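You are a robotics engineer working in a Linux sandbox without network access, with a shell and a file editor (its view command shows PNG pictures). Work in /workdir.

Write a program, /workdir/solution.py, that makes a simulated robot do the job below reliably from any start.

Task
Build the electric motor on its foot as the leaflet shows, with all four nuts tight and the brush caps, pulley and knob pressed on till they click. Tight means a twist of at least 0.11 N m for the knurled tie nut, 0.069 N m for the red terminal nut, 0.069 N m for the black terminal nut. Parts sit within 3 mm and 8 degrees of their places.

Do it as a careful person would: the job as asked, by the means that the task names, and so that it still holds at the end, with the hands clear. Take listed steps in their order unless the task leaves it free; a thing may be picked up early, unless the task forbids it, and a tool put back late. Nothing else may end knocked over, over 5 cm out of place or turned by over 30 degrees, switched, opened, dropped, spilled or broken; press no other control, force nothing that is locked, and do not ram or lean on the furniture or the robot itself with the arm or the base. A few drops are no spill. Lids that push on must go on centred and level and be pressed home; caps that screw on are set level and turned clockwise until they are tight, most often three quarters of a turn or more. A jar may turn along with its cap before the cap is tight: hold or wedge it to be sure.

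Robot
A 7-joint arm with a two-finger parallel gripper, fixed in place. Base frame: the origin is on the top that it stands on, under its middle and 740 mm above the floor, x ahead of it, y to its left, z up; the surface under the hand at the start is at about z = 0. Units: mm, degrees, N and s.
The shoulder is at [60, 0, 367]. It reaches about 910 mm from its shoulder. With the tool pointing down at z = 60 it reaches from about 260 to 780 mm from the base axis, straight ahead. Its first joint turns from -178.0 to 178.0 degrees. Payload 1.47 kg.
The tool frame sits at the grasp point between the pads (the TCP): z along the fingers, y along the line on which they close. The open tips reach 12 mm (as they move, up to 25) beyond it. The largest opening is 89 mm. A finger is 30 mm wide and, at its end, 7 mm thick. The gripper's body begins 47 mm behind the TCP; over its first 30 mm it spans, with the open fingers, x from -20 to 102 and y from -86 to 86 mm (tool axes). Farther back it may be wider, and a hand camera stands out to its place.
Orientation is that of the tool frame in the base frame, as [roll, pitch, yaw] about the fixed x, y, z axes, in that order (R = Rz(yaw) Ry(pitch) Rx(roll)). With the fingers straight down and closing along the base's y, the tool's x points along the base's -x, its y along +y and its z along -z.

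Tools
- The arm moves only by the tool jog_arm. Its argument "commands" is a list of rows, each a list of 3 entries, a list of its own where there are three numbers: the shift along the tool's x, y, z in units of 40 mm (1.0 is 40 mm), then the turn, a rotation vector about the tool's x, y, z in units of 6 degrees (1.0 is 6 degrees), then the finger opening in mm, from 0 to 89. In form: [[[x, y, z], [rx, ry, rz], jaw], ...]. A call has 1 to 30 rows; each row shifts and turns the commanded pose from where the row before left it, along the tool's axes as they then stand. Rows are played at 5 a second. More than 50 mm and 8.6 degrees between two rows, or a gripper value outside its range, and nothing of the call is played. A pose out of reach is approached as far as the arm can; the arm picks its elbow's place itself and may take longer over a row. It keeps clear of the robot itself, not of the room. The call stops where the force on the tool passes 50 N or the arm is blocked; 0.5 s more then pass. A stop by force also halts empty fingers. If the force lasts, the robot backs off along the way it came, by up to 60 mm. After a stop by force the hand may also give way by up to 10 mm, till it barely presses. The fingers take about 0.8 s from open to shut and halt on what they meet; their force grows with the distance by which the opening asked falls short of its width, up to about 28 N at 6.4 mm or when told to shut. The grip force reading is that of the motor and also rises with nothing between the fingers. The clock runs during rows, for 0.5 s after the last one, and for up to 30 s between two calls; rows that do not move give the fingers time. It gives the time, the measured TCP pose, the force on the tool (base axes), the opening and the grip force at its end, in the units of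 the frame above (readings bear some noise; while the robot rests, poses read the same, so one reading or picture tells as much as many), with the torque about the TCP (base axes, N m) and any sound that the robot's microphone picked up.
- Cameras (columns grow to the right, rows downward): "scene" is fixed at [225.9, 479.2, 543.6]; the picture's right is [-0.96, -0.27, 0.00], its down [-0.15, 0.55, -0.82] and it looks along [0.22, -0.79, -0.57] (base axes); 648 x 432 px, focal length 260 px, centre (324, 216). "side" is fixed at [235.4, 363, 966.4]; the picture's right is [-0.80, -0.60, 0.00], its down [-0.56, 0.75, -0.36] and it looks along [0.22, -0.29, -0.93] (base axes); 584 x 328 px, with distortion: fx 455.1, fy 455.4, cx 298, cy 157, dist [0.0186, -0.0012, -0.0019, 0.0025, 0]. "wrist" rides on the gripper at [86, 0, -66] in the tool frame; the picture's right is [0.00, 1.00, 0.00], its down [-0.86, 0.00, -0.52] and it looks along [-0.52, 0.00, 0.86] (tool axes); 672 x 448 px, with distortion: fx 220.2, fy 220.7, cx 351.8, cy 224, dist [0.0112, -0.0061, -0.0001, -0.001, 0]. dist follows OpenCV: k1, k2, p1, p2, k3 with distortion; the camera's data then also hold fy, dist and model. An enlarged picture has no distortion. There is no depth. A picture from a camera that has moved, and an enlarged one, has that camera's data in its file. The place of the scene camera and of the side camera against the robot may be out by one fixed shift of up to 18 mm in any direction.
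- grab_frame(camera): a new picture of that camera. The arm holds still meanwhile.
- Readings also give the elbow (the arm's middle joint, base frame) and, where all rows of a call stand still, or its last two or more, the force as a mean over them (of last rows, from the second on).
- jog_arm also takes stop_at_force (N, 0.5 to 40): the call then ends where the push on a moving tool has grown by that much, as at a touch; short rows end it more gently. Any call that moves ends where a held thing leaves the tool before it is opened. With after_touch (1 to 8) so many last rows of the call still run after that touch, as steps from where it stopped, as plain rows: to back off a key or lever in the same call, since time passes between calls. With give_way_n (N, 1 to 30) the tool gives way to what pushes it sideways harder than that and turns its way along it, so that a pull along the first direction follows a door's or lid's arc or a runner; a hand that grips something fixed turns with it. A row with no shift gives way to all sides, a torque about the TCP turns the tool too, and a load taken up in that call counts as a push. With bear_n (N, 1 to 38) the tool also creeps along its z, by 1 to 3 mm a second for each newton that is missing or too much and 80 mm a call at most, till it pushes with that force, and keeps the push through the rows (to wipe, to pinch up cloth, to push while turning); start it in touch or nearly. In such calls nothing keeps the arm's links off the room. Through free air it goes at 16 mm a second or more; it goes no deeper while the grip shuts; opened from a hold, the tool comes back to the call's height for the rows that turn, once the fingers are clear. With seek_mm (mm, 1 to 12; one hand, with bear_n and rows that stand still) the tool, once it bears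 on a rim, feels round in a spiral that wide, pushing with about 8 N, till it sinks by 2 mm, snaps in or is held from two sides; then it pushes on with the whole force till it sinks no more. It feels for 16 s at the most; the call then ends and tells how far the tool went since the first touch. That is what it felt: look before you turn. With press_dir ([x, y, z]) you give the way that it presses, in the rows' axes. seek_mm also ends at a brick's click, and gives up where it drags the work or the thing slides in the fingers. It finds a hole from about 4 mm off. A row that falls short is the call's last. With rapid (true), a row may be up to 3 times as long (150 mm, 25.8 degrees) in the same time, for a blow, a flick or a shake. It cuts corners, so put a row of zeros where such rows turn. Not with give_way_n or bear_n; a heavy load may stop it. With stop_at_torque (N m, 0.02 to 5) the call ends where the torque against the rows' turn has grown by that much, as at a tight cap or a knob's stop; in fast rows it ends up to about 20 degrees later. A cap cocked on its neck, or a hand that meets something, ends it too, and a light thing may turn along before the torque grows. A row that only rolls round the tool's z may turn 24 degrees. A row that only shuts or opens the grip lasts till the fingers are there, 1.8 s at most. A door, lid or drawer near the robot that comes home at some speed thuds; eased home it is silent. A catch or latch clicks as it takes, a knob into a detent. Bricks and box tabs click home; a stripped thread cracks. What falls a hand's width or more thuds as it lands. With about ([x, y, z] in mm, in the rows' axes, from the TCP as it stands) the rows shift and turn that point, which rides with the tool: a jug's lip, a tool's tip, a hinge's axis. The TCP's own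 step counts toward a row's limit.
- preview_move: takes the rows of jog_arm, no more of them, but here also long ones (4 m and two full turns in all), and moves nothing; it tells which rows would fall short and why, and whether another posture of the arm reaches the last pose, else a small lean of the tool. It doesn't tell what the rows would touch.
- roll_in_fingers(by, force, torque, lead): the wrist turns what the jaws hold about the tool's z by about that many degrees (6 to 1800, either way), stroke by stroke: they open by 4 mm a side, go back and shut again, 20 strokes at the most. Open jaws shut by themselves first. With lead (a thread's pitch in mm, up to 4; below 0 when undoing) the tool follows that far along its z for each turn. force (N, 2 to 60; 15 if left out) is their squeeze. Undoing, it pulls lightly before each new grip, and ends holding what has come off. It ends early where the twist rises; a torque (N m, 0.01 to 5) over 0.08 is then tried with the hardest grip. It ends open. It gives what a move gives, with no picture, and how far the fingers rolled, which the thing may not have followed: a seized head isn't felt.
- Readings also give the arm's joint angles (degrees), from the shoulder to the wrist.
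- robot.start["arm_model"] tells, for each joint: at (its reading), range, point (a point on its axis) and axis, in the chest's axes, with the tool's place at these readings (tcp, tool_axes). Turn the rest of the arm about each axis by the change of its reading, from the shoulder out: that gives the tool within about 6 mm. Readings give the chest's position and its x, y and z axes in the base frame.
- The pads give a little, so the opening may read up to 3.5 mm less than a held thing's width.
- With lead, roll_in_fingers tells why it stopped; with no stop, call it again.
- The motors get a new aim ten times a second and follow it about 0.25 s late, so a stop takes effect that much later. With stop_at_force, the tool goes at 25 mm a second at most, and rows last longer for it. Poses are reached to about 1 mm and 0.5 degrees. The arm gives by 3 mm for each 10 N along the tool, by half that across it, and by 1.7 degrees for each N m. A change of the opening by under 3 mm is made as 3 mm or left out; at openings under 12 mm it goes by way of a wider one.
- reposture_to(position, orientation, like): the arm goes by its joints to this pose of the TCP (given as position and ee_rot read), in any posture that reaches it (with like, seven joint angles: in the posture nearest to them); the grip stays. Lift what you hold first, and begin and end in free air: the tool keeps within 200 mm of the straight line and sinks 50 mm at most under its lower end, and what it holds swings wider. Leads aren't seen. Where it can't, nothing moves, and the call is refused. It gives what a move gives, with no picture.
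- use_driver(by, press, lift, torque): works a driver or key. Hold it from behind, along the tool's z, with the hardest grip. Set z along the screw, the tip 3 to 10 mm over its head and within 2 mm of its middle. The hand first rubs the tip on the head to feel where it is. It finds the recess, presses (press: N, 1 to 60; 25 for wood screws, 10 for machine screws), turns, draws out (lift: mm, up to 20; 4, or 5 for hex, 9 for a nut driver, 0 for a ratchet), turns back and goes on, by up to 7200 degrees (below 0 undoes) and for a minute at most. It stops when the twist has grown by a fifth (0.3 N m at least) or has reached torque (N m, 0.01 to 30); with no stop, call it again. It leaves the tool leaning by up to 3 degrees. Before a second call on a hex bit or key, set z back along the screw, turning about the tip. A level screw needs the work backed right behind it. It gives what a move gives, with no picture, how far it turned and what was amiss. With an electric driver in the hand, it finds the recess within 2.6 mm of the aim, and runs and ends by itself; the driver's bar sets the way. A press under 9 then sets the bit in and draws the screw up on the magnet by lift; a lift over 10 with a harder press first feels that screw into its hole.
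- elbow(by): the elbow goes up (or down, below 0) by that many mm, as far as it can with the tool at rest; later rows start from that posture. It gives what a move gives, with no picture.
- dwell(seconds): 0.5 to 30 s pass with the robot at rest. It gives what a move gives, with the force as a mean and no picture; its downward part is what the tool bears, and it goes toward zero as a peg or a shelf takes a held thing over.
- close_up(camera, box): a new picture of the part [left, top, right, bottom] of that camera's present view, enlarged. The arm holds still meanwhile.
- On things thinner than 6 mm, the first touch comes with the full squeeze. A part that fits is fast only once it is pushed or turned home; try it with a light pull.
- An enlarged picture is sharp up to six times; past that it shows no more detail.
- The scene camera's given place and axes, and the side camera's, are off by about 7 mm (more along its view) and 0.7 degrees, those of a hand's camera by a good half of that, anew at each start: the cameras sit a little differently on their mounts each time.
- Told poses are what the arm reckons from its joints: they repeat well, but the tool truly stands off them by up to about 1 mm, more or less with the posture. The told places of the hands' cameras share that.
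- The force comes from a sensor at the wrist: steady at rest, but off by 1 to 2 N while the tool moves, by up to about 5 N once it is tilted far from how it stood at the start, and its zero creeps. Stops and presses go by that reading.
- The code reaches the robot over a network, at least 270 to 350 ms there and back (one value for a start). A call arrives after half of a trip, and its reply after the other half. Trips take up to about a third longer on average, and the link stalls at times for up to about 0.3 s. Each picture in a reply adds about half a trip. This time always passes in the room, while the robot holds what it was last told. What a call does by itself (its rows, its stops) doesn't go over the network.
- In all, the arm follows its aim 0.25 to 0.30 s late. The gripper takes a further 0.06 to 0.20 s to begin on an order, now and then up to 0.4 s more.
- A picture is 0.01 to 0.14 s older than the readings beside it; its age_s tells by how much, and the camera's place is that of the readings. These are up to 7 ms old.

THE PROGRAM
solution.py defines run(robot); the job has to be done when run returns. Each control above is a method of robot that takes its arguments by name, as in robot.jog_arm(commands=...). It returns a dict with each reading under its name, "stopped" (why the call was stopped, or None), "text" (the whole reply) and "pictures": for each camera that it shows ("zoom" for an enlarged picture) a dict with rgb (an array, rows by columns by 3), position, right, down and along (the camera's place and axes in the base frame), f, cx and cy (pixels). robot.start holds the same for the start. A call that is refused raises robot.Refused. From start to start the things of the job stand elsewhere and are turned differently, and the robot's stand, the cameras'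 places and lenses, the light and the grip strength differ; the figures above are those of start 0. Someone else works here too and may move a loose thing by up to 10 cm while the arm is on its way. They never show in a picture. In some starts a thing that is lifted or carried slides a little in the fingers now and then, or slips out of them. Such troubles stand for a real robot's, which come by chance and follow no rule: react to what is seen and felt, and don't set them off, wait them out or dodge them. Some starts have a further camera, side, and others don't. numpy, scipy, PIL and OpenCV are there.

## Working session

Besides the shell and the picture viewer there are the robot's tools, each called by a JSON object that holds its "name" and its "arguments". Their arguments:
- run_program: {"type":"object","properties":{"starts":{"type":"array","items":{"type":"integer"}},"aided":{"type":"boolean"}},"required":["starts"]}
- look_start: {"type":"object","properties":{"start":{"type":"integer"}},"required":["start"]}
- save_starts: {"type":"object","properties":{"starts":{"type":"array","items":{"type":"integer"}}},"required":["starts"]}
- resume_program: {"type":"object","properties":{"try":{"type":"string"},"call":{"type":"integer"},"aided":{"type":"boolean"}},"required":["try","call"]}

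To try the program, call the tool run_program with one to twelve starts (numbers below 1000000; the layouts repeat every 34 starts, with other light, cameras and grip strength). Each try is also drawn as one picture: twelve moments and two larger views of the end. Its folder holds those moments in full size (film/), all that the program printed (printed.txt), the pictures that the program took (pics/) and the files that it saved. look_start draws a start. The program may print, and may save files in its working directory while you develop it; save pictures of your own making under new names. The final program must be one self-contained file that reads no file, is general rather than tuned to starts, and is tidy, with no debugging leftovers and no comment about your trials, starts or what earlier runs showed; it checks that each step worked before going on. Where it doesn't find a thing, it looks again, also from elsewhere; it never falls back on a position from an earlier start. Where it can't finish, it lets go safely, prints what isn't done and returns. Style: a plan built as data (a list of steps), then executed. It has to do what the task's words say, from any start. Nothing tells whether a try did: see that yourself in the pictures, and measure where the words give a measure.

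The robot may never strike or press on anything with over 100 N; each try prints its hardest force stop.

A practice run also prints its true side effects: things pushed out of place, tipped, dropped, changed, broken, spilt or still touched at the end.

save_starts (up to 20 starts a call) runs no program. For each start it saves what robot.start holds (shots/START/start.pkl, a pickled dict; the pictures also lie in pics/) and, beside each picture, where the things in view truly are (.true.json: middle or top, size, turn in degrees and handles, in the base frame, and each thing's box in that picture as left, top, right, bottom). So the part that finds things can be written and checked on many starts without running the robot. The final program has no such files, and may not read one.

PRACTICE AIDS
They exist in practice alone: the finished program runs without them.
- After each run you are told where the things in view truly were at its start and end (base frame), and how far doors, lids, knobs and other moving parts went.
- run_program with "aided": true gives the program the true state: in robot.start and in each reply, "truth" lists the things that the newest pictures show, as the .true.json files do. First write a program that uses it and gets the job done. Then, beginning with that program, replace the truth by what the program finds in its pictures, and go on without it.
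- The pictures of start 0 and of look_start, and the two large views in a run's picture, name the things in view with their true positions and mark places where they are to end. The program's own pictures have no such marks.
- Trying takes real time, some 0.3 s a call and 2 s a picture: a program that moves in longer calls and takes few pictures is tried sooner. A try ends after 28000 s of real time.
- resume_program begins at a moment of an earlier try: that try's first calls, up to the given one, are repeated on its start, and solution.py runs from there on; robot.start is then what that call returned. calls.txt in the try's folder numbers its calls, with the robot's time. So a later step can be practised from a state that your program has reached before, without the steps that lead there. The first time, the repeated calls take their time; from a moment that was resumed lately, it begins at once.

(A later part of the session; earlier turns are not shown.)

```bash
cd /workdir && ls && wc -l src/*.py && cat build.sh dev.sh && cat src/00_head.py src/10_geometry.py src/20_shapes.py src/25_plan.py
```

```text
__pycache__
build.sh
dev
dev.sh
mont.py
old
pics
runs
shots
solution.py
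src
src_bak1
start0
v
   11 src/00_head.py
  216 src/10_geometry.py
   73 src/20_shapes.py
   47 src/25_plan.py
  145 src/30_view.py
  213 src/40_arm.py
   39 src/45_eye.py
  103 src/50_foot.py
  113 src/60_room.py
  244 src/65_find.py
  220 src/70_survey.py
  204 src/75_grasp.py
  279 src/80_fitter.py
   12 src/90_main.py
 1919 total
#!/bin/bash
# usage: build.sh [extra files appended instead of src/9*]
cd /workdir
if [ $# -eq 0 ]; then files="src/[0-9]*.py"; else files="src/[0-8]*.py $*"; fi
python3 - $files <<'P'
import sys
open('/workdir/solution.py','w').write('\n\n'.join(open(f).read().strip('\n')+'\n' for f in sys.argv[1:]))
P
python3 -m py_compile solution.py && wc -l solution.py
#!/bin/bash
# dev build: full program + hooks (+ extra files)
cd /workdir && ./build.sh src/90_main.py dev/common.py dev/hooks.py "$@"
"""Builds the electric motor on its foot, step by step as the leaflet shows."""

from collections import namedtuple
from functools import lru_cache
from itertools import islice

import cv2
import numpy as np
from scipy import ndimage
from scipy.optimize import least_squares
from scipy.spatial.transform import Rotation
# ---------------------------------------------------------------- geometry

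UP = np.array([0.0, 0.0, 1.0])


def vec(*parts):
    return np.hstack(parts).astype(float)


def unit(v):
    return v / np.maximum(np.linalg.norm(v, axis=-1, keepdims=True), 1e-12)


def wrap(angle, period=360.0):
    return (angle + period / 2) % period - period / 2


def bearing(v):
    return float(np.degrees(np.arctan2(v[1], v[0])))


def turn(degrees):
    """The rotation matrix of a rotation vector given in degrees."""
    return cv2.Rodrigues(np.radians(np.asarray(degrees, float)))[0]


def turn_of(matrix):
    return np.degrees(Rotation.from_matrix(matrix).as_rotvec())


def spin(yaw):
    return turn([0, 0, yaw])


def pointing_down(yaw):
    """Tool axes with the fingers straight down and the camera's side at this bearing."""
    return spin(yaw) @ np.diag([1.0, -1.0, -1.0])


class Pose:
    """A place and three axes; calling it carries points out of its frame."""

    def __init__(self, p=(0, 0, 0), R=None):
        self.p = np.array(p, float)
        self.R = np.eye(3) if R is None else np.array(R, float)

    def __call__(self, points):
        return np.asarray(points, float) @ self.R.T + self.p

    def __mul__(self, other):
        return Pose(self(other.p), self.R @ other.R)

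    def inside(self, points):
        return (np.asarray(points, float) - self.p) @ self.R

    def inverse(self):
        return Pose(-self.p @ self.R, self.R.T)

    def shifted(self, shift):
        return Pose(self.p + shift, self.R)

    def raised(self, height):
        return self.shifted(height * UP)

    def at_height(self, z):
        return Pose(vec(self.p[:2], z), self.R)

    def towards(self, other, share):
        return Pose(self.p + share * (other.p - self.p), self.R @ turn(share * turn_of(self.R.T @ other.R)))

    def apart(self, other):
        return np.linalg.norm(other.p - self.p), np.linalg.norm(turn_of(self.R.T @ other.R))

    @property
    def yaw(self):
        return bearing(self.R[:, 0])

    @property
    def lean(self):
        return float(np.degrees(np.arccos(np.clip(self.R[2, 2], -1, 1))))


def flat(x, y, z=0.0, yaw=0.0):
    return Pose([x, y, z], spin(yaw))


def ring(radius, count):
    angle = (np.arange(count) + 0.5) * 2 * np.pi / count
    return radius * np.stack([np.cos(angle), np.sin(angle)], 1)


def lattice(*axes):
    return np.stack(np.meshgrid(*axes, indexing='ij'), -1)


def spread(low, high, step):
    return np.linspace(low, high, int(np.ceil((high - low) / step)) + 1)


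def with_z(xy, z):
    xy = np.asarray(xy, float)
    return np.concatenate([xy, np.broadcast_to(np.asarray(z, float), xy.shape[:-1])[..., None]], -1)


class Solid:
    """An upright prism, round (a radius) or a polygon (anticlockwise), with round holes (x, y, radius).

    marks tells which of its edges a picture shows well: t top rim, b bottom rim, s sides, h holes.
    """

    def __init__(self, outline, low, high, at=(0, 0), holes=(), marks='tbsh'):
        self.round = np.isscalar(outline)
        self.corners = (ring(outline, 24) if self.round else np.array(outline, float)) + at
        self.middle = self.corners.mean(0)
        self.radius = np.linalg.norm(self.corners - self.middle, axis=1).max()
        self.low, self.high, self.holes, self.marks = low, high, holes, marks

    def beyond(self, xy):
        """How far these points lie outside the outline (below 0 inside)."""
        if self.round:
            return np.linalg.norm(xy - self.middle, axis=-1) - self.radius
        side = np.roll(self.corners, -1, 0) - self.corners
        rel = xy[..., None, :] - self.corners
        along = np.clip((rel * side).sum(-1) / (side * side).sum(-1), 0, 1)
        distance = np.linalg.norm(rel - along[..., None] * side, axis=-1).min(-1)
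        straddles = (rel[..., 1] >= 0) != (rel[..., 1] >= side[:, 1])
        left = (rel[..., 0] * side[:, 1] - rel[..., 1] * side[:, 0]) * np.sign(side[:, 1]) < 0
        return np.where((straddles & left).sum(-1) % 2 == 1, -distance, distance)

    def distance(self, points):
        out = self.beyond(points[..., :2])
        over = np.maximum(points[..., 2] - self.high, self.low - points[..., 2])
        return np.hypot(np.maximum(out, 0), np.maximum(over, 0)) + np.minimum(np.maximum(out, over), 0)

    def hides(self, points, eye, slack=-0.15):
        """Whether the solid, grown by slack, stands between these points and the eye."""
        ray = eye - points
        rise = np.where(np.abs(ray[:, 2]) < 1e-6, 1e-6, ray[:, 2])
        ends = (np.array([[self.low - slack], [self.high + slack]]) - points[:, 2]) / rise
        first, last = np.clip(ends.min(0), 0, 1), np.clip(ends.max(0), 0, 1)
        across, offset = ray[:, :2], points[:, :2] - self.middle
        nearest = np.clip(-(offset * across).sum(1) / ((across * across).sum(1) + 1e-9), first, last)
        hit = (last > first) & (np.linalg.norm(offset + nearest[:, None] * across, axis=1) < self.radius + slack)
        if not self.round and hit.any():
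            share = first[hit, None] + (last - first)[hit, None] * np.linspace(0, 1, 9)
            hit[hit] = self.beyond(points[hit, None, :2] + share[..., None] * across[hit, None]).min(1) < slack
        return hit

    def rim(self, step):
        """Points along the outline and the way that it runs there."""
        if self.round:
            return circle_rim(self.middle, self.radius, step)
        points, ways = [], []
        for a, b in zip(self.corners, np.roll(self.corners, -1, 0)):
            count = max(1, int(np.linalg.norm(b - a) / step))
            points.append(a + (b - a) * ((np.arange(count) + 0.5) / count)[:, None])
            ways.append(np.tile(unit(b - a), (count, 1)))
        return np.vstack(points), np.vstack(ways)

    def skin(self, step):
        """Points all over its outside."""
        low, high = self.corners.min(0), self.corners.max(0)
        face = lattice(*[spread(a, b, step) for a, b in zip(low, high)]).reshape(-1, 2)
        face = face[self.beyond(face) < 0.01]
        rim = self.rim(step)[0]
        return np.vstack([with_z(face, self.low), with_z(face, self.high)]
                         + [with_z(rim, z) for z in spread(self.low, self.high, step)])

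    def edges(self, eye, step):
        """Lists of (points, directions) on the edges that face the eye."""
        found = []
        xy, way = self.rim(step)
        facing = ((eye[:2] - xy) * way[:, ::-1] * [1, -1]).sum(1) > 0
        for mark, z, open_side in (('t', self.high, eye[2] > self.high), ('b', self.low, eye[2] < self.low)):
            if mark in self.marks:
                keep = facing | open_side
                found.append((with_z(xy[keep], z), with_z(way[keep], 0)))
        if 'h' in self.marks and not self.low <= eye[2] <= self.high:
            for x, y, radius in self.holes:
                xy, way = circle_rim(np.array([x, y]), radius, step * 0.6)
                found.append((with_z(xy, self.high if eye[2] > self.high else self.low), with_z(way, 0)))
        reach = np.linalg.norm(eye[:2] - self.middle)
        if 's' in self.marks and self.round and reach > 2 * self.radius:
            to_eye, sine = unit(eye[:2] - self.middle), self.radius / reach
            count = max(1, int((self.high - self.low) * reach / np.linalg.norm(eye - vec(self.middle, 0)) / step))
            z = self.low + (self.high - self.low) * (np.arange(count) + 0.5) / count
            for side in (-1, 1):
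                out = sine * to_eye + side * np.sqrt(1 - sine ** 2) * to_eye[::-1] * [-1, 1]
                found.append((with_z(np.tile(self.middle + self.radius * out, (count, 1)), z), np.tile(UP, (count, 1))))
        return found


def circle_rim(centre, radius, step):
    out = ring(1.0, max(10, int(2 * np.pi * radius / step)))
    return centre + radius * out, out[:, ::-1] * [-1, 1]


def slab(length, width, corner=0.0):
    x, y = length / 2, width / 2
    if not corner:
        return [(x, -y), (x, y), (-x, y), (-x, -y)]
    return mirrored([(x - corner, -y), (x, corner - y), (x, y - corner), (x - corner, y)])


def mirrored(half):
    return list(half) + [(-x, y) for x, y in reversed(half)]


def hidden(points, eye, screens, slack=-0.15):
    """Which points the (pose, solids) pairs hide from the eye."""
    out = np.zeros(len(points), bool)
    for pose, solids in screens:
        local, local_eye = pose.inside(points), pose.inside(eye)
        for solid in solids:
            out |= solid.hides(local, local_eye, slack)
    return out
# ---------------------------------------------------------------- the kit

PLATE_TOP = 14.0
ROD, PIN, HOLDER, FRONT = 42.0, (24.0, 41.0), 13.0, -52.0
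RED_POST, BLACK_POST, SWITCH_POST = (-58.0, FRONT), (-14.0, FRONT), (48.0, FRONT)


def post(radius, low, tip, flat_radius, at=(0, 0)):
    """A pin with a pointed end."""
    return [Solid(radius, low, tip - 2.2, at, marks='s'), Solid(flat_radius, tip - 2.2, tip, at, marks='t')]


FOOT = [Solid(slab(152, 132, 3), 0, 13, (0, -6.3), marks=''),
        Solid(slab(146, 126, 3), 13, PLATE_TOP, (0, -6.3), marks=''),
        Solid(slab(190, 18), 0, 5, marks=''),
        Solid(9, PLATE_TOP, 24, holes=[(0, 0, 2.2)]),
        Solid(11, PLATE_TOP, 19, RED_POST), Solid(11, PLATE_TOP, 19, BLACK_POST),
        Solid(17, PLATE_TOP, 17, SWITCH_POST),
        *post(2.5, 19, 26, 1.4, RED_POST), *post(2.5, 19, 26, 1.4, BLACK_POST), *post(2, 17, 38, 0.9, SWITCH_POST),
        *post(2.5, PLATE_TOP, 75, 1.4, (-ROD, 0)), *post(2.5, PLATE_TOP, 75, 1.4, (ROD, 0)),
        *post(2, PLATE_TOP, 34, 0.9, (-PIN[0], PIN[1])), *post(2, PLATE_TOP, 34, 0.9, PIN)]
FOOT_HOLES = np.array([(12.7 * i, 12.7 * j - 6.0, PLATE_TOP - 0.5) for i in range(-5, 6) for j in range(-4, 5)
                       if (j > -3 or 0 <= i <= 2) and not (j in (0, 1) and abs(i) in (0, 3))])

TERMINAL_NUT = [Solid(9.3, 0, 1.5, holes=[(0, 0, 2.7), (0, 0, 4.5)], marks='bh'),
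                Solid(9.3, 1.5, 12, holes=[(0, 0, 2.85)], marks='tsh')]
SHAPES = {
    'steel spacer': [Solid(6.9, 0, 11.9, holes=[(0, 0, 3)])],
    'brass spacer': [Solid(6.9, 0, 15.9, holes=[(0, 0, 3)])],
    'field core': [Solid(mirrored([(30, -27), (52, -14), (52, 14), (41, 20.5), (41, 50), (38, 53), (30.5, 53),
                                   (30.5, 27)]), 0, 18, holes=[(-ROD, 0, 2.8), (ROD, 0, 2.8), (0, 0, 19.5)])],
    'field coil': [Solid(slab(11, 24, 1.5), 0, 43, (x, 0), [(x, 0, 2.4)]) for x in (-24, 24)]
    + [Solid(slab(37, 17), 13, 29, marks='')],
    'armature': [Solid(17, 33, 39.6, marks='ts'), Solid(18, 12, 29, marks='bs'), Solid(2, 0, 12, marks=''),
                 *post(2, 39.6, 86, 0.9)],
    'brush plate': [Solid(mirrored([(16, -24), (53, -9), (53, 9), (16, 24)]), 0, 2.9, marks='th',
                          holes=[(-ROD, 0, 2.9), (ROD, 0, 2.9), (0, 0, 2.4)])]
    + [Solid(4.8, 2.9, 11, (0, y), [(0, y, 3.3)], marks='th') for y in (-HOLDER, HOLDER)],
    'tie nut': [Solid(9.6, 0.8, 10, holes=[(0, 0, 2.8)]), Solid(8.3, 0, 0.8, holes=[(0, 0, 2.8)], marks='bh')],
    'carbon brush': [Solid(3, 0, 16), Solid(3, 16, 24, marks='ts')],
    'brush cap': [Solid(7, 0, 1, holes=[(0, 0, 5.2)], marks='bh'), Solid(7, 1, 16.5, marks='ts')],
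    'pulley': [Solid(13, 0, 2, holes=[(0, 0, 2.4)], marks='bh'), Solid(13, 2, 9.3, marks='t'), Solid(6, 9.3, 12.8)],
    'red nut': TERMINAL_NUT,
    'black nut': TERMINAL_NUT,
    'switch wheel': [Solid(15.5, 0, 2.5, marks='t'), Solid(6.8, 2.5, 12, holes=[(0, 0, 2.4)])],
    'switch knob': [Solid(8, 0, 11.5, holes=[(0, 0, 2.4)]), Solid(6.5, 11.5, 13, marks='t')],
    'brush block': [Solid(slab(72, 28, 3), 0, 12)],
    'spare block': [Solid(slab(48, 48, 3), 0, 13, holes=[(0, 0, 2.2)])],
}

PLATE_REST = [Solid(slab(70, 44), 0, 9)]
ALIKE_ENDS = ('steel spacer', 'brass spacer', 'field core', 'field coil')

# Lightness, red against green and yellow against blue of each kind, as against the bench.
PAINTS = {
    'steel spacer': (-0.2, 0.02, 0.01), 'brass spacer': (-0.3, 0.15, 0.38), 'field core': (-0.15, 0.05, 0.04),
    'field coil': (-0.6, 0.39, 0.18), 'armature': (-0.35, 0.18, 0.11), 'brush plate': (-0.25, 0.37, 0.17),
    'tie nut': (-0.1, 0.13, 0.42), 'carbon brush': (-0.4, 0.06, 0.03), 'brush cap': (-0.65, 0.02, 0.01),
    'pulley': (-0.2, -0.27, 0.02), 'red nut': (-0.45, 0.67, 0.03), 'black nut': (-0.65, 0.02, 0.01),
    'switch wheel': (0, 0.43, 0.4), 'switch knob': (0, 0.08, 0.15), 'brush block': (0, 0.3, 0.35),
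    'spare block': (0, 0.3, 0.35),
}

# How things may rest, as (tilt, height of what they rest on): the usual way first, then on a side or upside down.
RESTS = {kind: [((0, 0), 0), ((0, 90), 0), ((0, 180), 0)] for kind in SHAPES}
RESTS.update({
    'field core': [((0, 0), 0), ((0, 180), 0)],
    'field coil': [((0, 0), 0), ((90, 0), 0), ((180, 0), 0)],
    'armature': [((0, 0), 0), ((0, 35), 0), ((0, 90), 0)],
    'brush plate': [((0, 0), 9), ((0, 0), 0), ((0, 180), 0)],
    'carbon brush': [((0, 90), 0), ((0, 0), 0)],
    'brush block': [((0, 0), 0)], 'spare block': [((0, 0), 0)],
})
# How a part is gripped: across this width, the finger tips this high over its underside (a leaning hand's lower
# corner no lower than floor), closing along this bearing of its own frame (None for round parts). The pads can
# touch it between the two heights of span.
Grip = namedtuple('Grip', 'width tips floor closing span')
GRIPS = {
    'steel spacer': Grip(13.8, 2, 1.6, None, (0, 12)),
    'brass spacer': Grip(13.8, 3, 1.6, None, (0, 16)),
    'field core': Grip(54, 3, 1.6, 90, (0, 18)),
    'field coil': Grip(59, 32.5, 32, 0, (26, 43)),
    'armature': Grip(4, 52, 44, None, (48, 82)),
    'brush plate': Grip(48, -3, -7.4, 90, (0, 3)),
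    'tie nut': Grip(19.2, 2, 1.6, None, (1, 10)),
    'carbon brush': Grip(6, 14, 13, None, (4, 24)),
    'brush cap': Grip(14, 4, 2, None, (0, 16)),
    'pulley': Grip(26, 1.6, 1.6, None, (0, 9)),
    'red nut': Grip(19.4, 2.5, 1.6, None, (0, 12)),
    'black nut': Grip(19.4, 2.5, 1.6, None, (0, 12)),
    'switch wheel': Grip(13.6, 4.2, 4, None, (3, 12)),
    'switch knob': Grip(16, 2.5, 1.6, None, (0, 11.5)),
}

# ---------------------------------------------------------------- the plan

# A step sets a part at a place of the foot. Its underside meets the pin or hole at the height entry, is let go at
# rest and ends at seat: by itself, screwed down to a torque (N m), or pressed till it clicks.
Step = namedtuple('Step', 'part at entry rest seat torque click', defaults=(0, False))
PLAN = [
    Step('steel spacer', (-ROD, 0), 75, 14, 14),
    Step('steel spacer', (ROD, 0), 75, 14, 14),
    Step('field core', (0, 0), 75, 26, 26),
    Step('brass spacer', (-ROD, 0), 75, 44, 44),
    Step('brass spacer', (ROD, 0), 75, 44, 44),
    Step('field coil', (0, PIN[1]), 34, 14, 14),
    Step('armature', (0, 0), 34, 16, 16),
    Step('brush plate', (0, 0), 102, 60, 60),
    Step('tie nut', (-ROD, 0), 75, 68, 63, torque=0.15),
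    Step('tie nut', (ROD, 0), 75, 68, 63, torque=0.15),
    Step('carbon brush', (0, HOLDER), 71, 60, 55.6),
    Step('carbon brush', (0, -HOLDER), 71, 60, 55.6),
    Step('brush cap', (0, HOLDER), 79.6, 67.2, 66, click=True),
    Step('brush cap', (0, -HOLDER), 79.6, 67.2, 66, click=True),
    Step('pulley', (0, 0), 102, 93.5, 92.3, click=True),
    Step('black nut', BLACK_POST, 26, 24, 19, torque=0.11),
    Step('red nut', RED_POST, 26, 24, 19, torque=0.11),
    Step('switch wheel', SWITCH_POST, 38, 17, 17),
    Step('switch knob', SWITCH_POST, 38, 30.4, 29.3, click=True),
]
```

```bash
cd /workdir && cat src/30_view.py src/40_arm.py src/45_eye.py
```

```text
# ---------------------------------------------------------------- pictures

class View:
    """A picture with its camera. The mount corrects the camera's told place."""

    def __init__(self, picture, mount=None, screens=()):
        self.rgb = np.ascontiguousarray(picture['rgb'])
        u, _, vt = np.linalg.svd(np.stack([picture['right'], picture['down'], picture['along']], 1))
        self.told = Pose(picture['position'], u @ vt)
        self.camera = self.told * (mount or Pose())
        self.focal = np.array([picture['f'], picture.get('fy', picture['f'])], float)
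        self.centre = np.array([picture['cx'], picture['cy']], float) - 0.5
        self.dist = picture.get('dist')
        self.size = np.array(self.rgb.shape[1::-1])
        self.screens = list(screens)

    @property
    def eye(self):
        return self.camera.p

    def project(self, points, camera=None):
        local = (camera or self.camera).inside(points)
        xy = local[..., :2] / np.maximum(local[..., 2:], 1e-3)
        if self.dist is not None:
            k1, k2, p1, p2, k3 = self.dist
            x, y = xy[..., 0], xy[..., 1]
            r = np.minimum(x * x + y * y, 4.0)
            xy = xy * (1 + r * (k1 + r * (k2 + r * k3)))[..., None] + (r < 4.0)[..., None] * np.stack(
                [2 * p1 * x * y + p2 * (r + 2 * x * x), p1 * (r + 2 * y * y) + 2 * p2 * x * y], -1)
        return np.clip(xy * self.focal + self.centre, -1e4, 1e4)

    def on_level(self, pixels, z):
        """Where the rays of these pixels meet the level z."""
        xy = (np.asarray(pixels, float) - self.centre) / self.focal
        ray = with_z(xy, 1) @ self.camera.R.T
        return self.eye + ray * ((z - self.eye[2]) / ray[..., 2])[..., None]

    def holds(self, pixels, margin=2):
        return ((pixels >= margin) & (pixels <= self.size - 1 - margin)).all(-1)

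    def scale(self, point):
        """Pixels to the millimetre at this point."""
        return self.focal[0] / max(self.camera.inside(point)[2], 1.0)

    @lru_cache(maxsize=8)
    def tone(self, blur):
        """The picture, smoothed, on a scale on which light and shade keep a contrast's size."""
        return np.log(cv2.GaussianBlur(self.rgb.astype(np.float32), (0, 0), blur) + 24)

    def sample(self, pixels, image=None):
        image = self.rgb if image is None else image
        grid = pixels.reshape(-1, pixels.shape[-2], 2).astype(np.float32)
        rows = [cv2.remap(image, grid[i:i + 30000], None, cv2.INTER_LINEAR, borderMode=cv2.BORDER_REPLICATE)
                for i in range(0, len(grid), 30000)]
        return np.concatenate(rows).reshape(pixels.shape[:-1] + image.shape[2:])

    def edges(self, solids, pose, step, screens=()):
        """Points (in the thing's frame) on its edges in plain sight, and the edges' normals in the picture."""
        eye = pose.inside(self.eye)
        found = [edge for solid in solids for edge in solid.edges(eye, step)]
        points, ways = np.vstack([edge[0] for edge in found]), np.vstack([edge[1] for edge in found])
        pixels = self.project(pose(points))
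        keep = self.holds(pixels, 4) & ~hidden(points, eye, [(Pose(), solids)])
        keep &= ~hidden(pose(points), self.eye, self.screens + list(screens), 0.4)
        along = unit(self.project(pose(points + 0.1 * ways)) - pixels)
        return points[keep], along[keep, ::-1] * [-1, 1]

    def contrast(self, pixels, normals, offsets, blur):
        """The colour step across each edge at these offsets along its normal, smoothed along the edge."""
        along = normals[:, ::-1] * [1, -1]
        line = pixels[:, None] + normals[:, None] * offsets[None, :, None]
        image, step = self.tone(blur), 0
        for slide in (-1.2 * blur, 1.2 * blur):
            centre = line + slide * along[:, None]
            step = step + (self.sample(centre + blur * normals[:, None], image)
                           - self.sample(centre - blur * normals[:, None], image))
        return np.linalg.norm(step, axis=-1) / 2

    def find_edges(self, pixels, normals, reach):
        """For each expected edge, the offset in pixels of the likeliest true one, and its contrast."""
        blur = 1.0 if reach < 9 else 2.0
        offsets = np.arange(-np.ceil(reach) - 1, np.ceil(reach) + 1.1, 0.5 * blur)
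        step = self.contrast(pixels, normals, offsets, blur)
        before, here, after = step[:, :-2], step[:, 1:-1], step[:, 2:]
        merit = ((here >= before) & (here > after)) * np.sqrt(here) * np.exp(-0.7 * (offsets[1:-1] / reach) ** 2)
        rows, best = np.arange(len(pixels)), merit.argmax(1)
        before, here, after = before[rows, best], here[rows, best], after[rows, best]
        between = 0.5 * (before - after) / np.minimum(before + after - 2 * here, -1e-6)
        return offsets[best + 1] + np.clip(between, -1, 1) * 0.5 * blur, here * (merit.max(1) > 0)


Fit = namedtuple('Fit', 'pose support seen')
FAINT = 0.035


def sharpness(view, solids, pose, screens=()):
    """For points on a thing's edges, how sharply the picture shows them (0 to 1) and how much they tell of its height."""
    points, normals = view.edges(solids, pose, sum(2 * solid.radius for solid in solids) / 130, screens)
    if not len(points):
        return np.zeros((2, 0))
    pixels = view.project(pose(points))
    steps = view.contrast(pixels, normals, np.array([-1, -0.25, 0, 0.25, 1]) * view.scale(pose.p), 1.0)
    ridge = np.maximum(steps[:, 1:4].max(1) - steps[:, [0, 4]].mean(1), 0)
    return np.stack([ridge / (ridge + 2 * FAINT), (unit(view.project(pose(points) + UP) - pixels) * normals).sum(1) ** 2])


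def nudged(pose, change):
    return Pose(pose.p + change[:3], turn(change[3:]) @ pose.R)


def fit_edges(views, solids, pose, freedom, reaches=(2.0, 1.2, 0.7, 0.45), screens=()):
    """Moves a thing till its edges lie on the pictures' edges.

    freedom gives, for shifts along and turns about the base's axes, how far each may plausibly go (0: fixed).
    The support is the share of its edges that the pictures bear out.
    """
    freedom = np.array(freedom, float)
    free = np.flatnonzero(freedom)
    change, support, seen = np.zeros(6), 0.0, 0
    step = max(0.8, sum(np.ptp(solid.corners, axis=0).max() for solid in solids) / 110)
    for reach in reaches:
        now, rows, gaps, strengths = nudged(pose, change), [], [], []
        for view in views:
            points, normals = view.edges(solids, now, step, screens)
            if len(points):
                pixels, scale = view.project(now(points)), view.scale(now.p)
                offsets, strength = view.find_edges(pixels, normals, max(reach * scale, 1.5))
                slopes = [((view.project(nudged(pose, change + 0.01 * np.eye(6)[i])(points)) - pixels)
                           * normals).sum(1) / 0.01 for i in free]
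                width = max(reach * scale / 3, 0.6)
                rows.append(np.stack(slopes, 1) / width)
                gaps.append(offsets / width)
                strengths.append(strength)
        seen = sum(map(len, gaps))
        if seen < 12:
            return Fit(now, 0.0, seen)
        rows, gaps, strength = np.vstack(rows), np.hstack(gaps), np.hstack(strengths)
        trust, move = np.clip(strength / (3 * FAINT), 0, 1) ** 2, np.zeros(len(free))
        for _ in range(8):
            weight = 0.25 * trust / (1 + (gaps - rows @ move) ** 2) ** 1.5
            move = np.linalg.solve(rows.T @ (rows * weight[:, None]) + np.diag(freedom[free] ** -2.0),
                                   rows.T @ (weight * gaps) - change[free] / freedom[free] ** 2)
        change[free] += move
        support = float(np.mean((np.abs(gaps - rows @ move) < 1.6) * np.clip(strength / FAINT - 0.7, 0, 1)))
    return Fit(nudged(pose, change), support, seen)
# ---------------------------------------------------------------- the arm

WIDEST = 89.0
TWIST_LIMIT = 160.0


class Trouble(Exception):
    """A step did not work out as planned."""


def tip_reach(gap):
    """How far the finger tips reach beyond the TCP at this opening."""
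    return np.sqrt(55.0 ** 2 - (gap / 2 - 9) ** 2) - 30.0


def hand_boxes(gap, narrowest=None):
    """The hand as boxes [low corner, high corner] in the tool frame, over a range of openings."""
    narrowest = gap if narrowest is None else narrowest
    inner, outer = narrowest / 2, gap / 2
    tip, short = max(tip_reach(gap), tip_reach(narrowest)), min(tip_reach(gap), tip_reach(narrowest))
    finger = [(16, 0, 7, 11, 0), (16, 0, 15, 43, 10.5), (15, 2, 20, 53, 42), (15, 2, 36, 76, 51), (8, 30, 55, 100, 60)]
    boxes = []
    for x, near, far, back, front in finger:
        boxes.append([(-x, inner + near, short - back), (x, outer + far, tip - front)])
        boxes.append([(-x, -outer - far, short - back), (x, -inner - near, tip - front)])
    return np.array(boxes + [[(-28, -53, -90), (28, 53, -47)], [(-39, -53, -160), (39, 53, -90)],
                             [(-63, -19, -130), (-30, 19, -88)], [(74, -18, -110), (116, 18, -70)],
                             [(30, -8, -140), (90, 8, -92)], [(-46, -46, -300), (46, 46, -160)]], float)


def hand_solids(gap):
    return [Solid(slab(*(high - low)[:2]), low[2], high[2], (low + high)[:2] / 2) for low, high in hand_boxes(gap)[:11]]


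@lru_cache(maxsize=None)
def hand_points(gap, narrowest):
    """Points on those faces of the hand that can meet something under it."""
    points = []
    for low, high in hand_boxes(gap, narrowest):
        step = 2.0 if high[2] > -20 else 3.8 if high[2] > -130 else 9.0
        x, y, z = [spread(a, b, step) for a, b in zip(low, high)]
        points += [lattice(x, y, z[-1:]).reshape(-1, 3), lattice(x[[0, -1]], y, z[::2]).reshape(-1, 3)]
    return np.vstack(points)


def swing_of(tool):
    """The rotation vector, level, that leans a tool pointing straight down into this one."""
    axis = np.cross(-UP, tool.R[:, 2])
    return unit(axis) * np.degrees(np.arctan2(np.linalg.norm(axis), -tool.R[2, 2]))


def heading_of(tool):
    return bearing((turn(-swing_of(tool)) @ tool.R)[:, 0])


class Linkage:
    """What the arm's joints can do."""

    def __init__(self, start):
        model, chest = start['arm_model'], Pose(start['chest position'], np.transpose(start['chest axes']))
        self.at, self.limits = np.array(model['at']), np.array(model['range'])
        self.points, self.axes = chest(model['point']), np.array(model['axis']) @ chest.R.T
        self.tool = chest * Pose(model['tcp'], np.transpose(model['tool_axes']))
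        self.shoulder, elbow, wrist = self.points[[1, 3, 5]]
        self.longest = np.linalg.norm(elbow - self.shoulder) + np.linalg.norm(wrist - elbow)
        self.hand_length = (self.tool.p - wrist) @ self.axes[6]
        self.wrist_offset = np.linalg.norm(np.cross(self.tool.p - wrist, self.axes[6]))

    def place(self, joints):
        """The tool's pose and the joints' points and axes in this posture."""
        carry, points, axes = Pose(), [], []
        for point, axis, change in zip(self.points, self.axes, joints - self.at):
            points.append(carry(point))
            axes.append(carry.R @ axis)
            swung = turn(axis * change)
            carry = carry * Pose(point - swung @ point, swung)
        return carry * self.tool, np.array(points), np.array(axes)

    def posture(self, tool, near=None):
        """The joint angles for a pose, near those given or with elbow and wrist rolled least; None if there are none."""
        first = vec(self.bearing_of(self.wrist_of(tool)), 20, 0, 110, 0, 50, -self.twist_of(tool)) if near is None else near
        joints, stiffness = first, np.array([0, 0, 60.0, 0, 30.0, 0, 0])
        for _ in range(40):
            now, points, axes = self.place(joints)
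            miss = vec(tool.p - now.p, 200 * np.radians(turn_of(tool.R @ now.R.T)))
            slopes = np.hstack([np.cross(axes, now.p - points), 200 * axes])
            step = np.degrees(np.linalg.solve(slopes @ slopes.T + np.diag(stiffness + 40),
                                              slopes @ miss - stiffness * np.radians(joints - first)))
            joints = joints + step / max(1, np.abs(step).max() / 25)
            if np.abs(step).max() < 0.3:
                break
        within = (joints > self.limits[:, 0] + 4).all() and (joints < self.limits[:, 1] - 4).all()
        return joints if np.linalg.norm(miss) < 4 and (within or near is not None) else None

    def forearm(self, joints):
        """Points around the forearm's sides and underside."""
        elbow, wrist = self.place(joints)[1][[3, 5]]
        line = wrist + np.linspace(0, 1, 12)[:, None] * (elbow - wrist)
        return (line[:, None] + np.vstack([with_z(ring(50, 8), -20), [0, 0, -55]])).reshape(-1, 3)

    def bearing_of(self, point):
        return bearing(point - self.shoulder)

    def twist_of(self, tool):
        """The camera's side against the way out from the shoulder; the last joint can't pass 180 degrees."""
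        return wrap(heading_of(tool) - self.bearing_of(tool.p))

    def wrist_of(self, tool):
        out, along = spin(self.bearing_of(tool.p))[:, 0], tool.R[:, 2]
        return tool.p - self.hand_length * along - self.wrist_offset * unit(out - (out @ along) * along)

    def slack(self, tool):
        """By how much the arm could still stretch at this pose, and by how much it could still fold."""
        span = self.wrist_of(tool) - self.shoulder
        return self.longest - 6 - np.linalg.norm(span), span @ spin(self.bearing_of(tool.p))[:, 0] - 125

    def within_reach(self, tool):
        """The nearest pose, in or out from the shoulder, that the arm reaches with ease."""
        out = spin(self.bearing_of(tool.p))[:, 0]
        for _ in range(150):
            stretch, fold = self.slack(tool)
            if stretch > 4 and fold > 0:
                break
            tool = tool.shifted(out * (3 if fold <= 0 else -3))
        return tool


class Arm:
    """Moves the hand through poses of the base frame and keeps the latest readings."""

    def __init__(self, robot):
        self.robot, self.linkage, self.sounds = robot, Linkage(robot.start), []
        self.read(robot.start)
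        self.aim, self.jaw = self.tool, min(self.gap, WIDEST)

    def read(self, reply):
        self.tool = Pose(reply['position'], Rotation.from_euler('xyz', reply['ee_rot'], degrees=True).as_matrix())
        self.gap, self.joints, self.stopped = reply['finger_gap'], np.array(reply['joint angles']), reply['stopped']
        self.force = np.array(reply.get('mean force', reply['contact_force']), float)
        self.sounds += [line for line in reply['text'].splitlines() if line.startswith('heard')]

    def rows(self, path, step):
        """Rows of jog_arm through a path of poses, finger openings (numbers) and pauses (None)."""
        rows, here = [], self.aim
        for item in path:
            if not isinstance(item, Pose):
                self.jaw = self.jaw if item is None else float(np.clip(item, 0, WIDEST))
                rows.append([[0, 0, 0], [0, 0, 0], self.jaw])
                continue
            start, (shift, angle) = here, here.apart(item)
            count = int(max(1, np.ceil(shift / step), np.ceil(angle / 8.3)))
            for i in range(count):
                there = start.towards(item, (i + 1) / count)
                rows.append([(here.inside(there.p) / 40).tolist(), (turn_of(here.R.T @ there.R) / 6).tolist(), self.jaw])
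                here = there
        return rows, here

    def play(self, *path, step=40.0, bound=False, **options):
        """Goes along the path. Returns whether the arm got to its end unstopped.

        In free air the measured pose corrects the reckoning of the commanded one; not so where the hand is bound.
        """
        rows, goal = self.rows(path, step)
        for i in range(0, len(rows), 30):
            self.read(self.robot.jog_arm(commands=rows[i:i + 30], **options))
            if self.stopped:
                break
        shift, angle = goal.apart(self.tool)
        arrived = not self.stopped and shift < 6 and angle < 3
        self.aim = goal.towards(self.tool, 0 if options or bound else 0.25) if arrived else self.tool
        return arrived

    def go(self, *path, **manner):
        """Goes along a path on which nothing is to be met."""
        if not self.play(*path, **manner):
            raise Trouble('the arm was held up on its way')

    def bear(self, force, rows, **options):
        """Presses straight down with this force, however the hand leans."""
        self.play(*[None] * rows, bear_n=force, press_dir=(-self.tool.R[2]).tolist(), **options)
        self.aim = self.tool

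    def back_off(self, height):
        """Goes straight up out of a touch."""
        self.play(self.aim.raised(height), None, step=6)
        self.aim = self.tool

    def settle(self, goal, within=0.45):
        """Brings the measured pose close to the goal; the joints stick a little, so each try starts from above."""
        for _ in range(3):
            miss = goal.p - self.tool.p
            if np.linalg.norm(miss[:2]) < within and abs(miss[2]) < 0.8 and goal.apart(self.tool)[1] < 0.45:
                break
            aim = Pose(self.aim.p + 0.7 * miss, turn(0.7 * turn_of(goal.R @ self.tool.R.T)) @ self.aim.R)
            self.play(aim.raised(3), aim, None)

    def swing(self, goal, like=None, halvings=3):
        """Goes by the joints to the goal, through air that is known to be free, and takes the upright posture."""
        like = self.linkage.posture(goal) if like is None else like
        if like is None:
            raise Trouble('a pose is out of reach')
        angles = Rotation.from_matrix(goal.R).as_euler('xyz', degrees=True)
        try:
            self.read(self.robot.reposture_to(position=goal.p.tolist(), orientation=angles.tolist(), like=like.tolist()))
        except self.robot.Refused as refusal:
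            if not halvings:
                raise Trouble('the arm finds no way') from refusal
            middle = (self.joints + like) / 2
            self.swing(self.linkage.place(middle)[0], middle, halvings - 1)
            self.swing(goal, like, halvings - 1)
        self.aim = self.tool
        if self.stopped:
            raise Trouble('the arm was held up on its way')
# ---------------------------------------------------------------- the cameras

class Eye:
    """Takes pictures and knows how the hand's camera sits."""

    def __init__(self, robot, arm):
        self.robot, self.arm, self.mount = robot, arm, Pose()
        self.wide = {name: View(picture) for name, picture in robot.start['pictures'].items()}
        self.seat = arm.tool.inverse() * self.wide['wrist'].told

    def camera_at(self, tool):
        return tool * self.seat * self.mount

    def view_of(self, picture, camera):
        if camera != 'wrist':
            return View(picture)
        return View(picture, self.mount, [(self.arm.tool, hand_solids(self.arm.gap))])

    def frame(self, camera='wrist'):
        return self.view_of(self.robot.grab_frame(camera=camera)['pictures'][camera], camera)

    def enlarged(self, middle, zoom, camera='wrist'):
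        size = self.wide[camera].size
        half = size / zoom / 2
        middle = np.clip(middle, half, size - half)
        reply = self.robot.close_up(camera=camera, box=vec(middle - half, middle + half).round(2).tolist())
        return self.view_of(reply['pictures']['zoom'], camera)

    def look_at(self, point, span, camera='wrist'):
        """A close-up that shows at least this many millimetres around the point, top to bottom."""
        wide = self.wide[camera]
        pose = self.camera_at(self.arm.tool) if camera == 'wrist' else wide.camera
        zoom = np.clip(wide.size[1] * pose.inside(point)[2] / (wide.focal[0] * span), 1.05, 6)
        return self.enlarged(wide.project(point, pose) + 0.5, zoom, camera)

    def stance(self, point, height, heading, lean=0.0, back=40.0):
        """A pose for looking at a point: the camera's side at this heading, the TCP that far back from the point."""
        axes = pointing_down(heading) @ turn([0, lean, 0])
        return self.arm.linkage.within_reach(Pose(point - axes @ [back, 0, height], axes))
```

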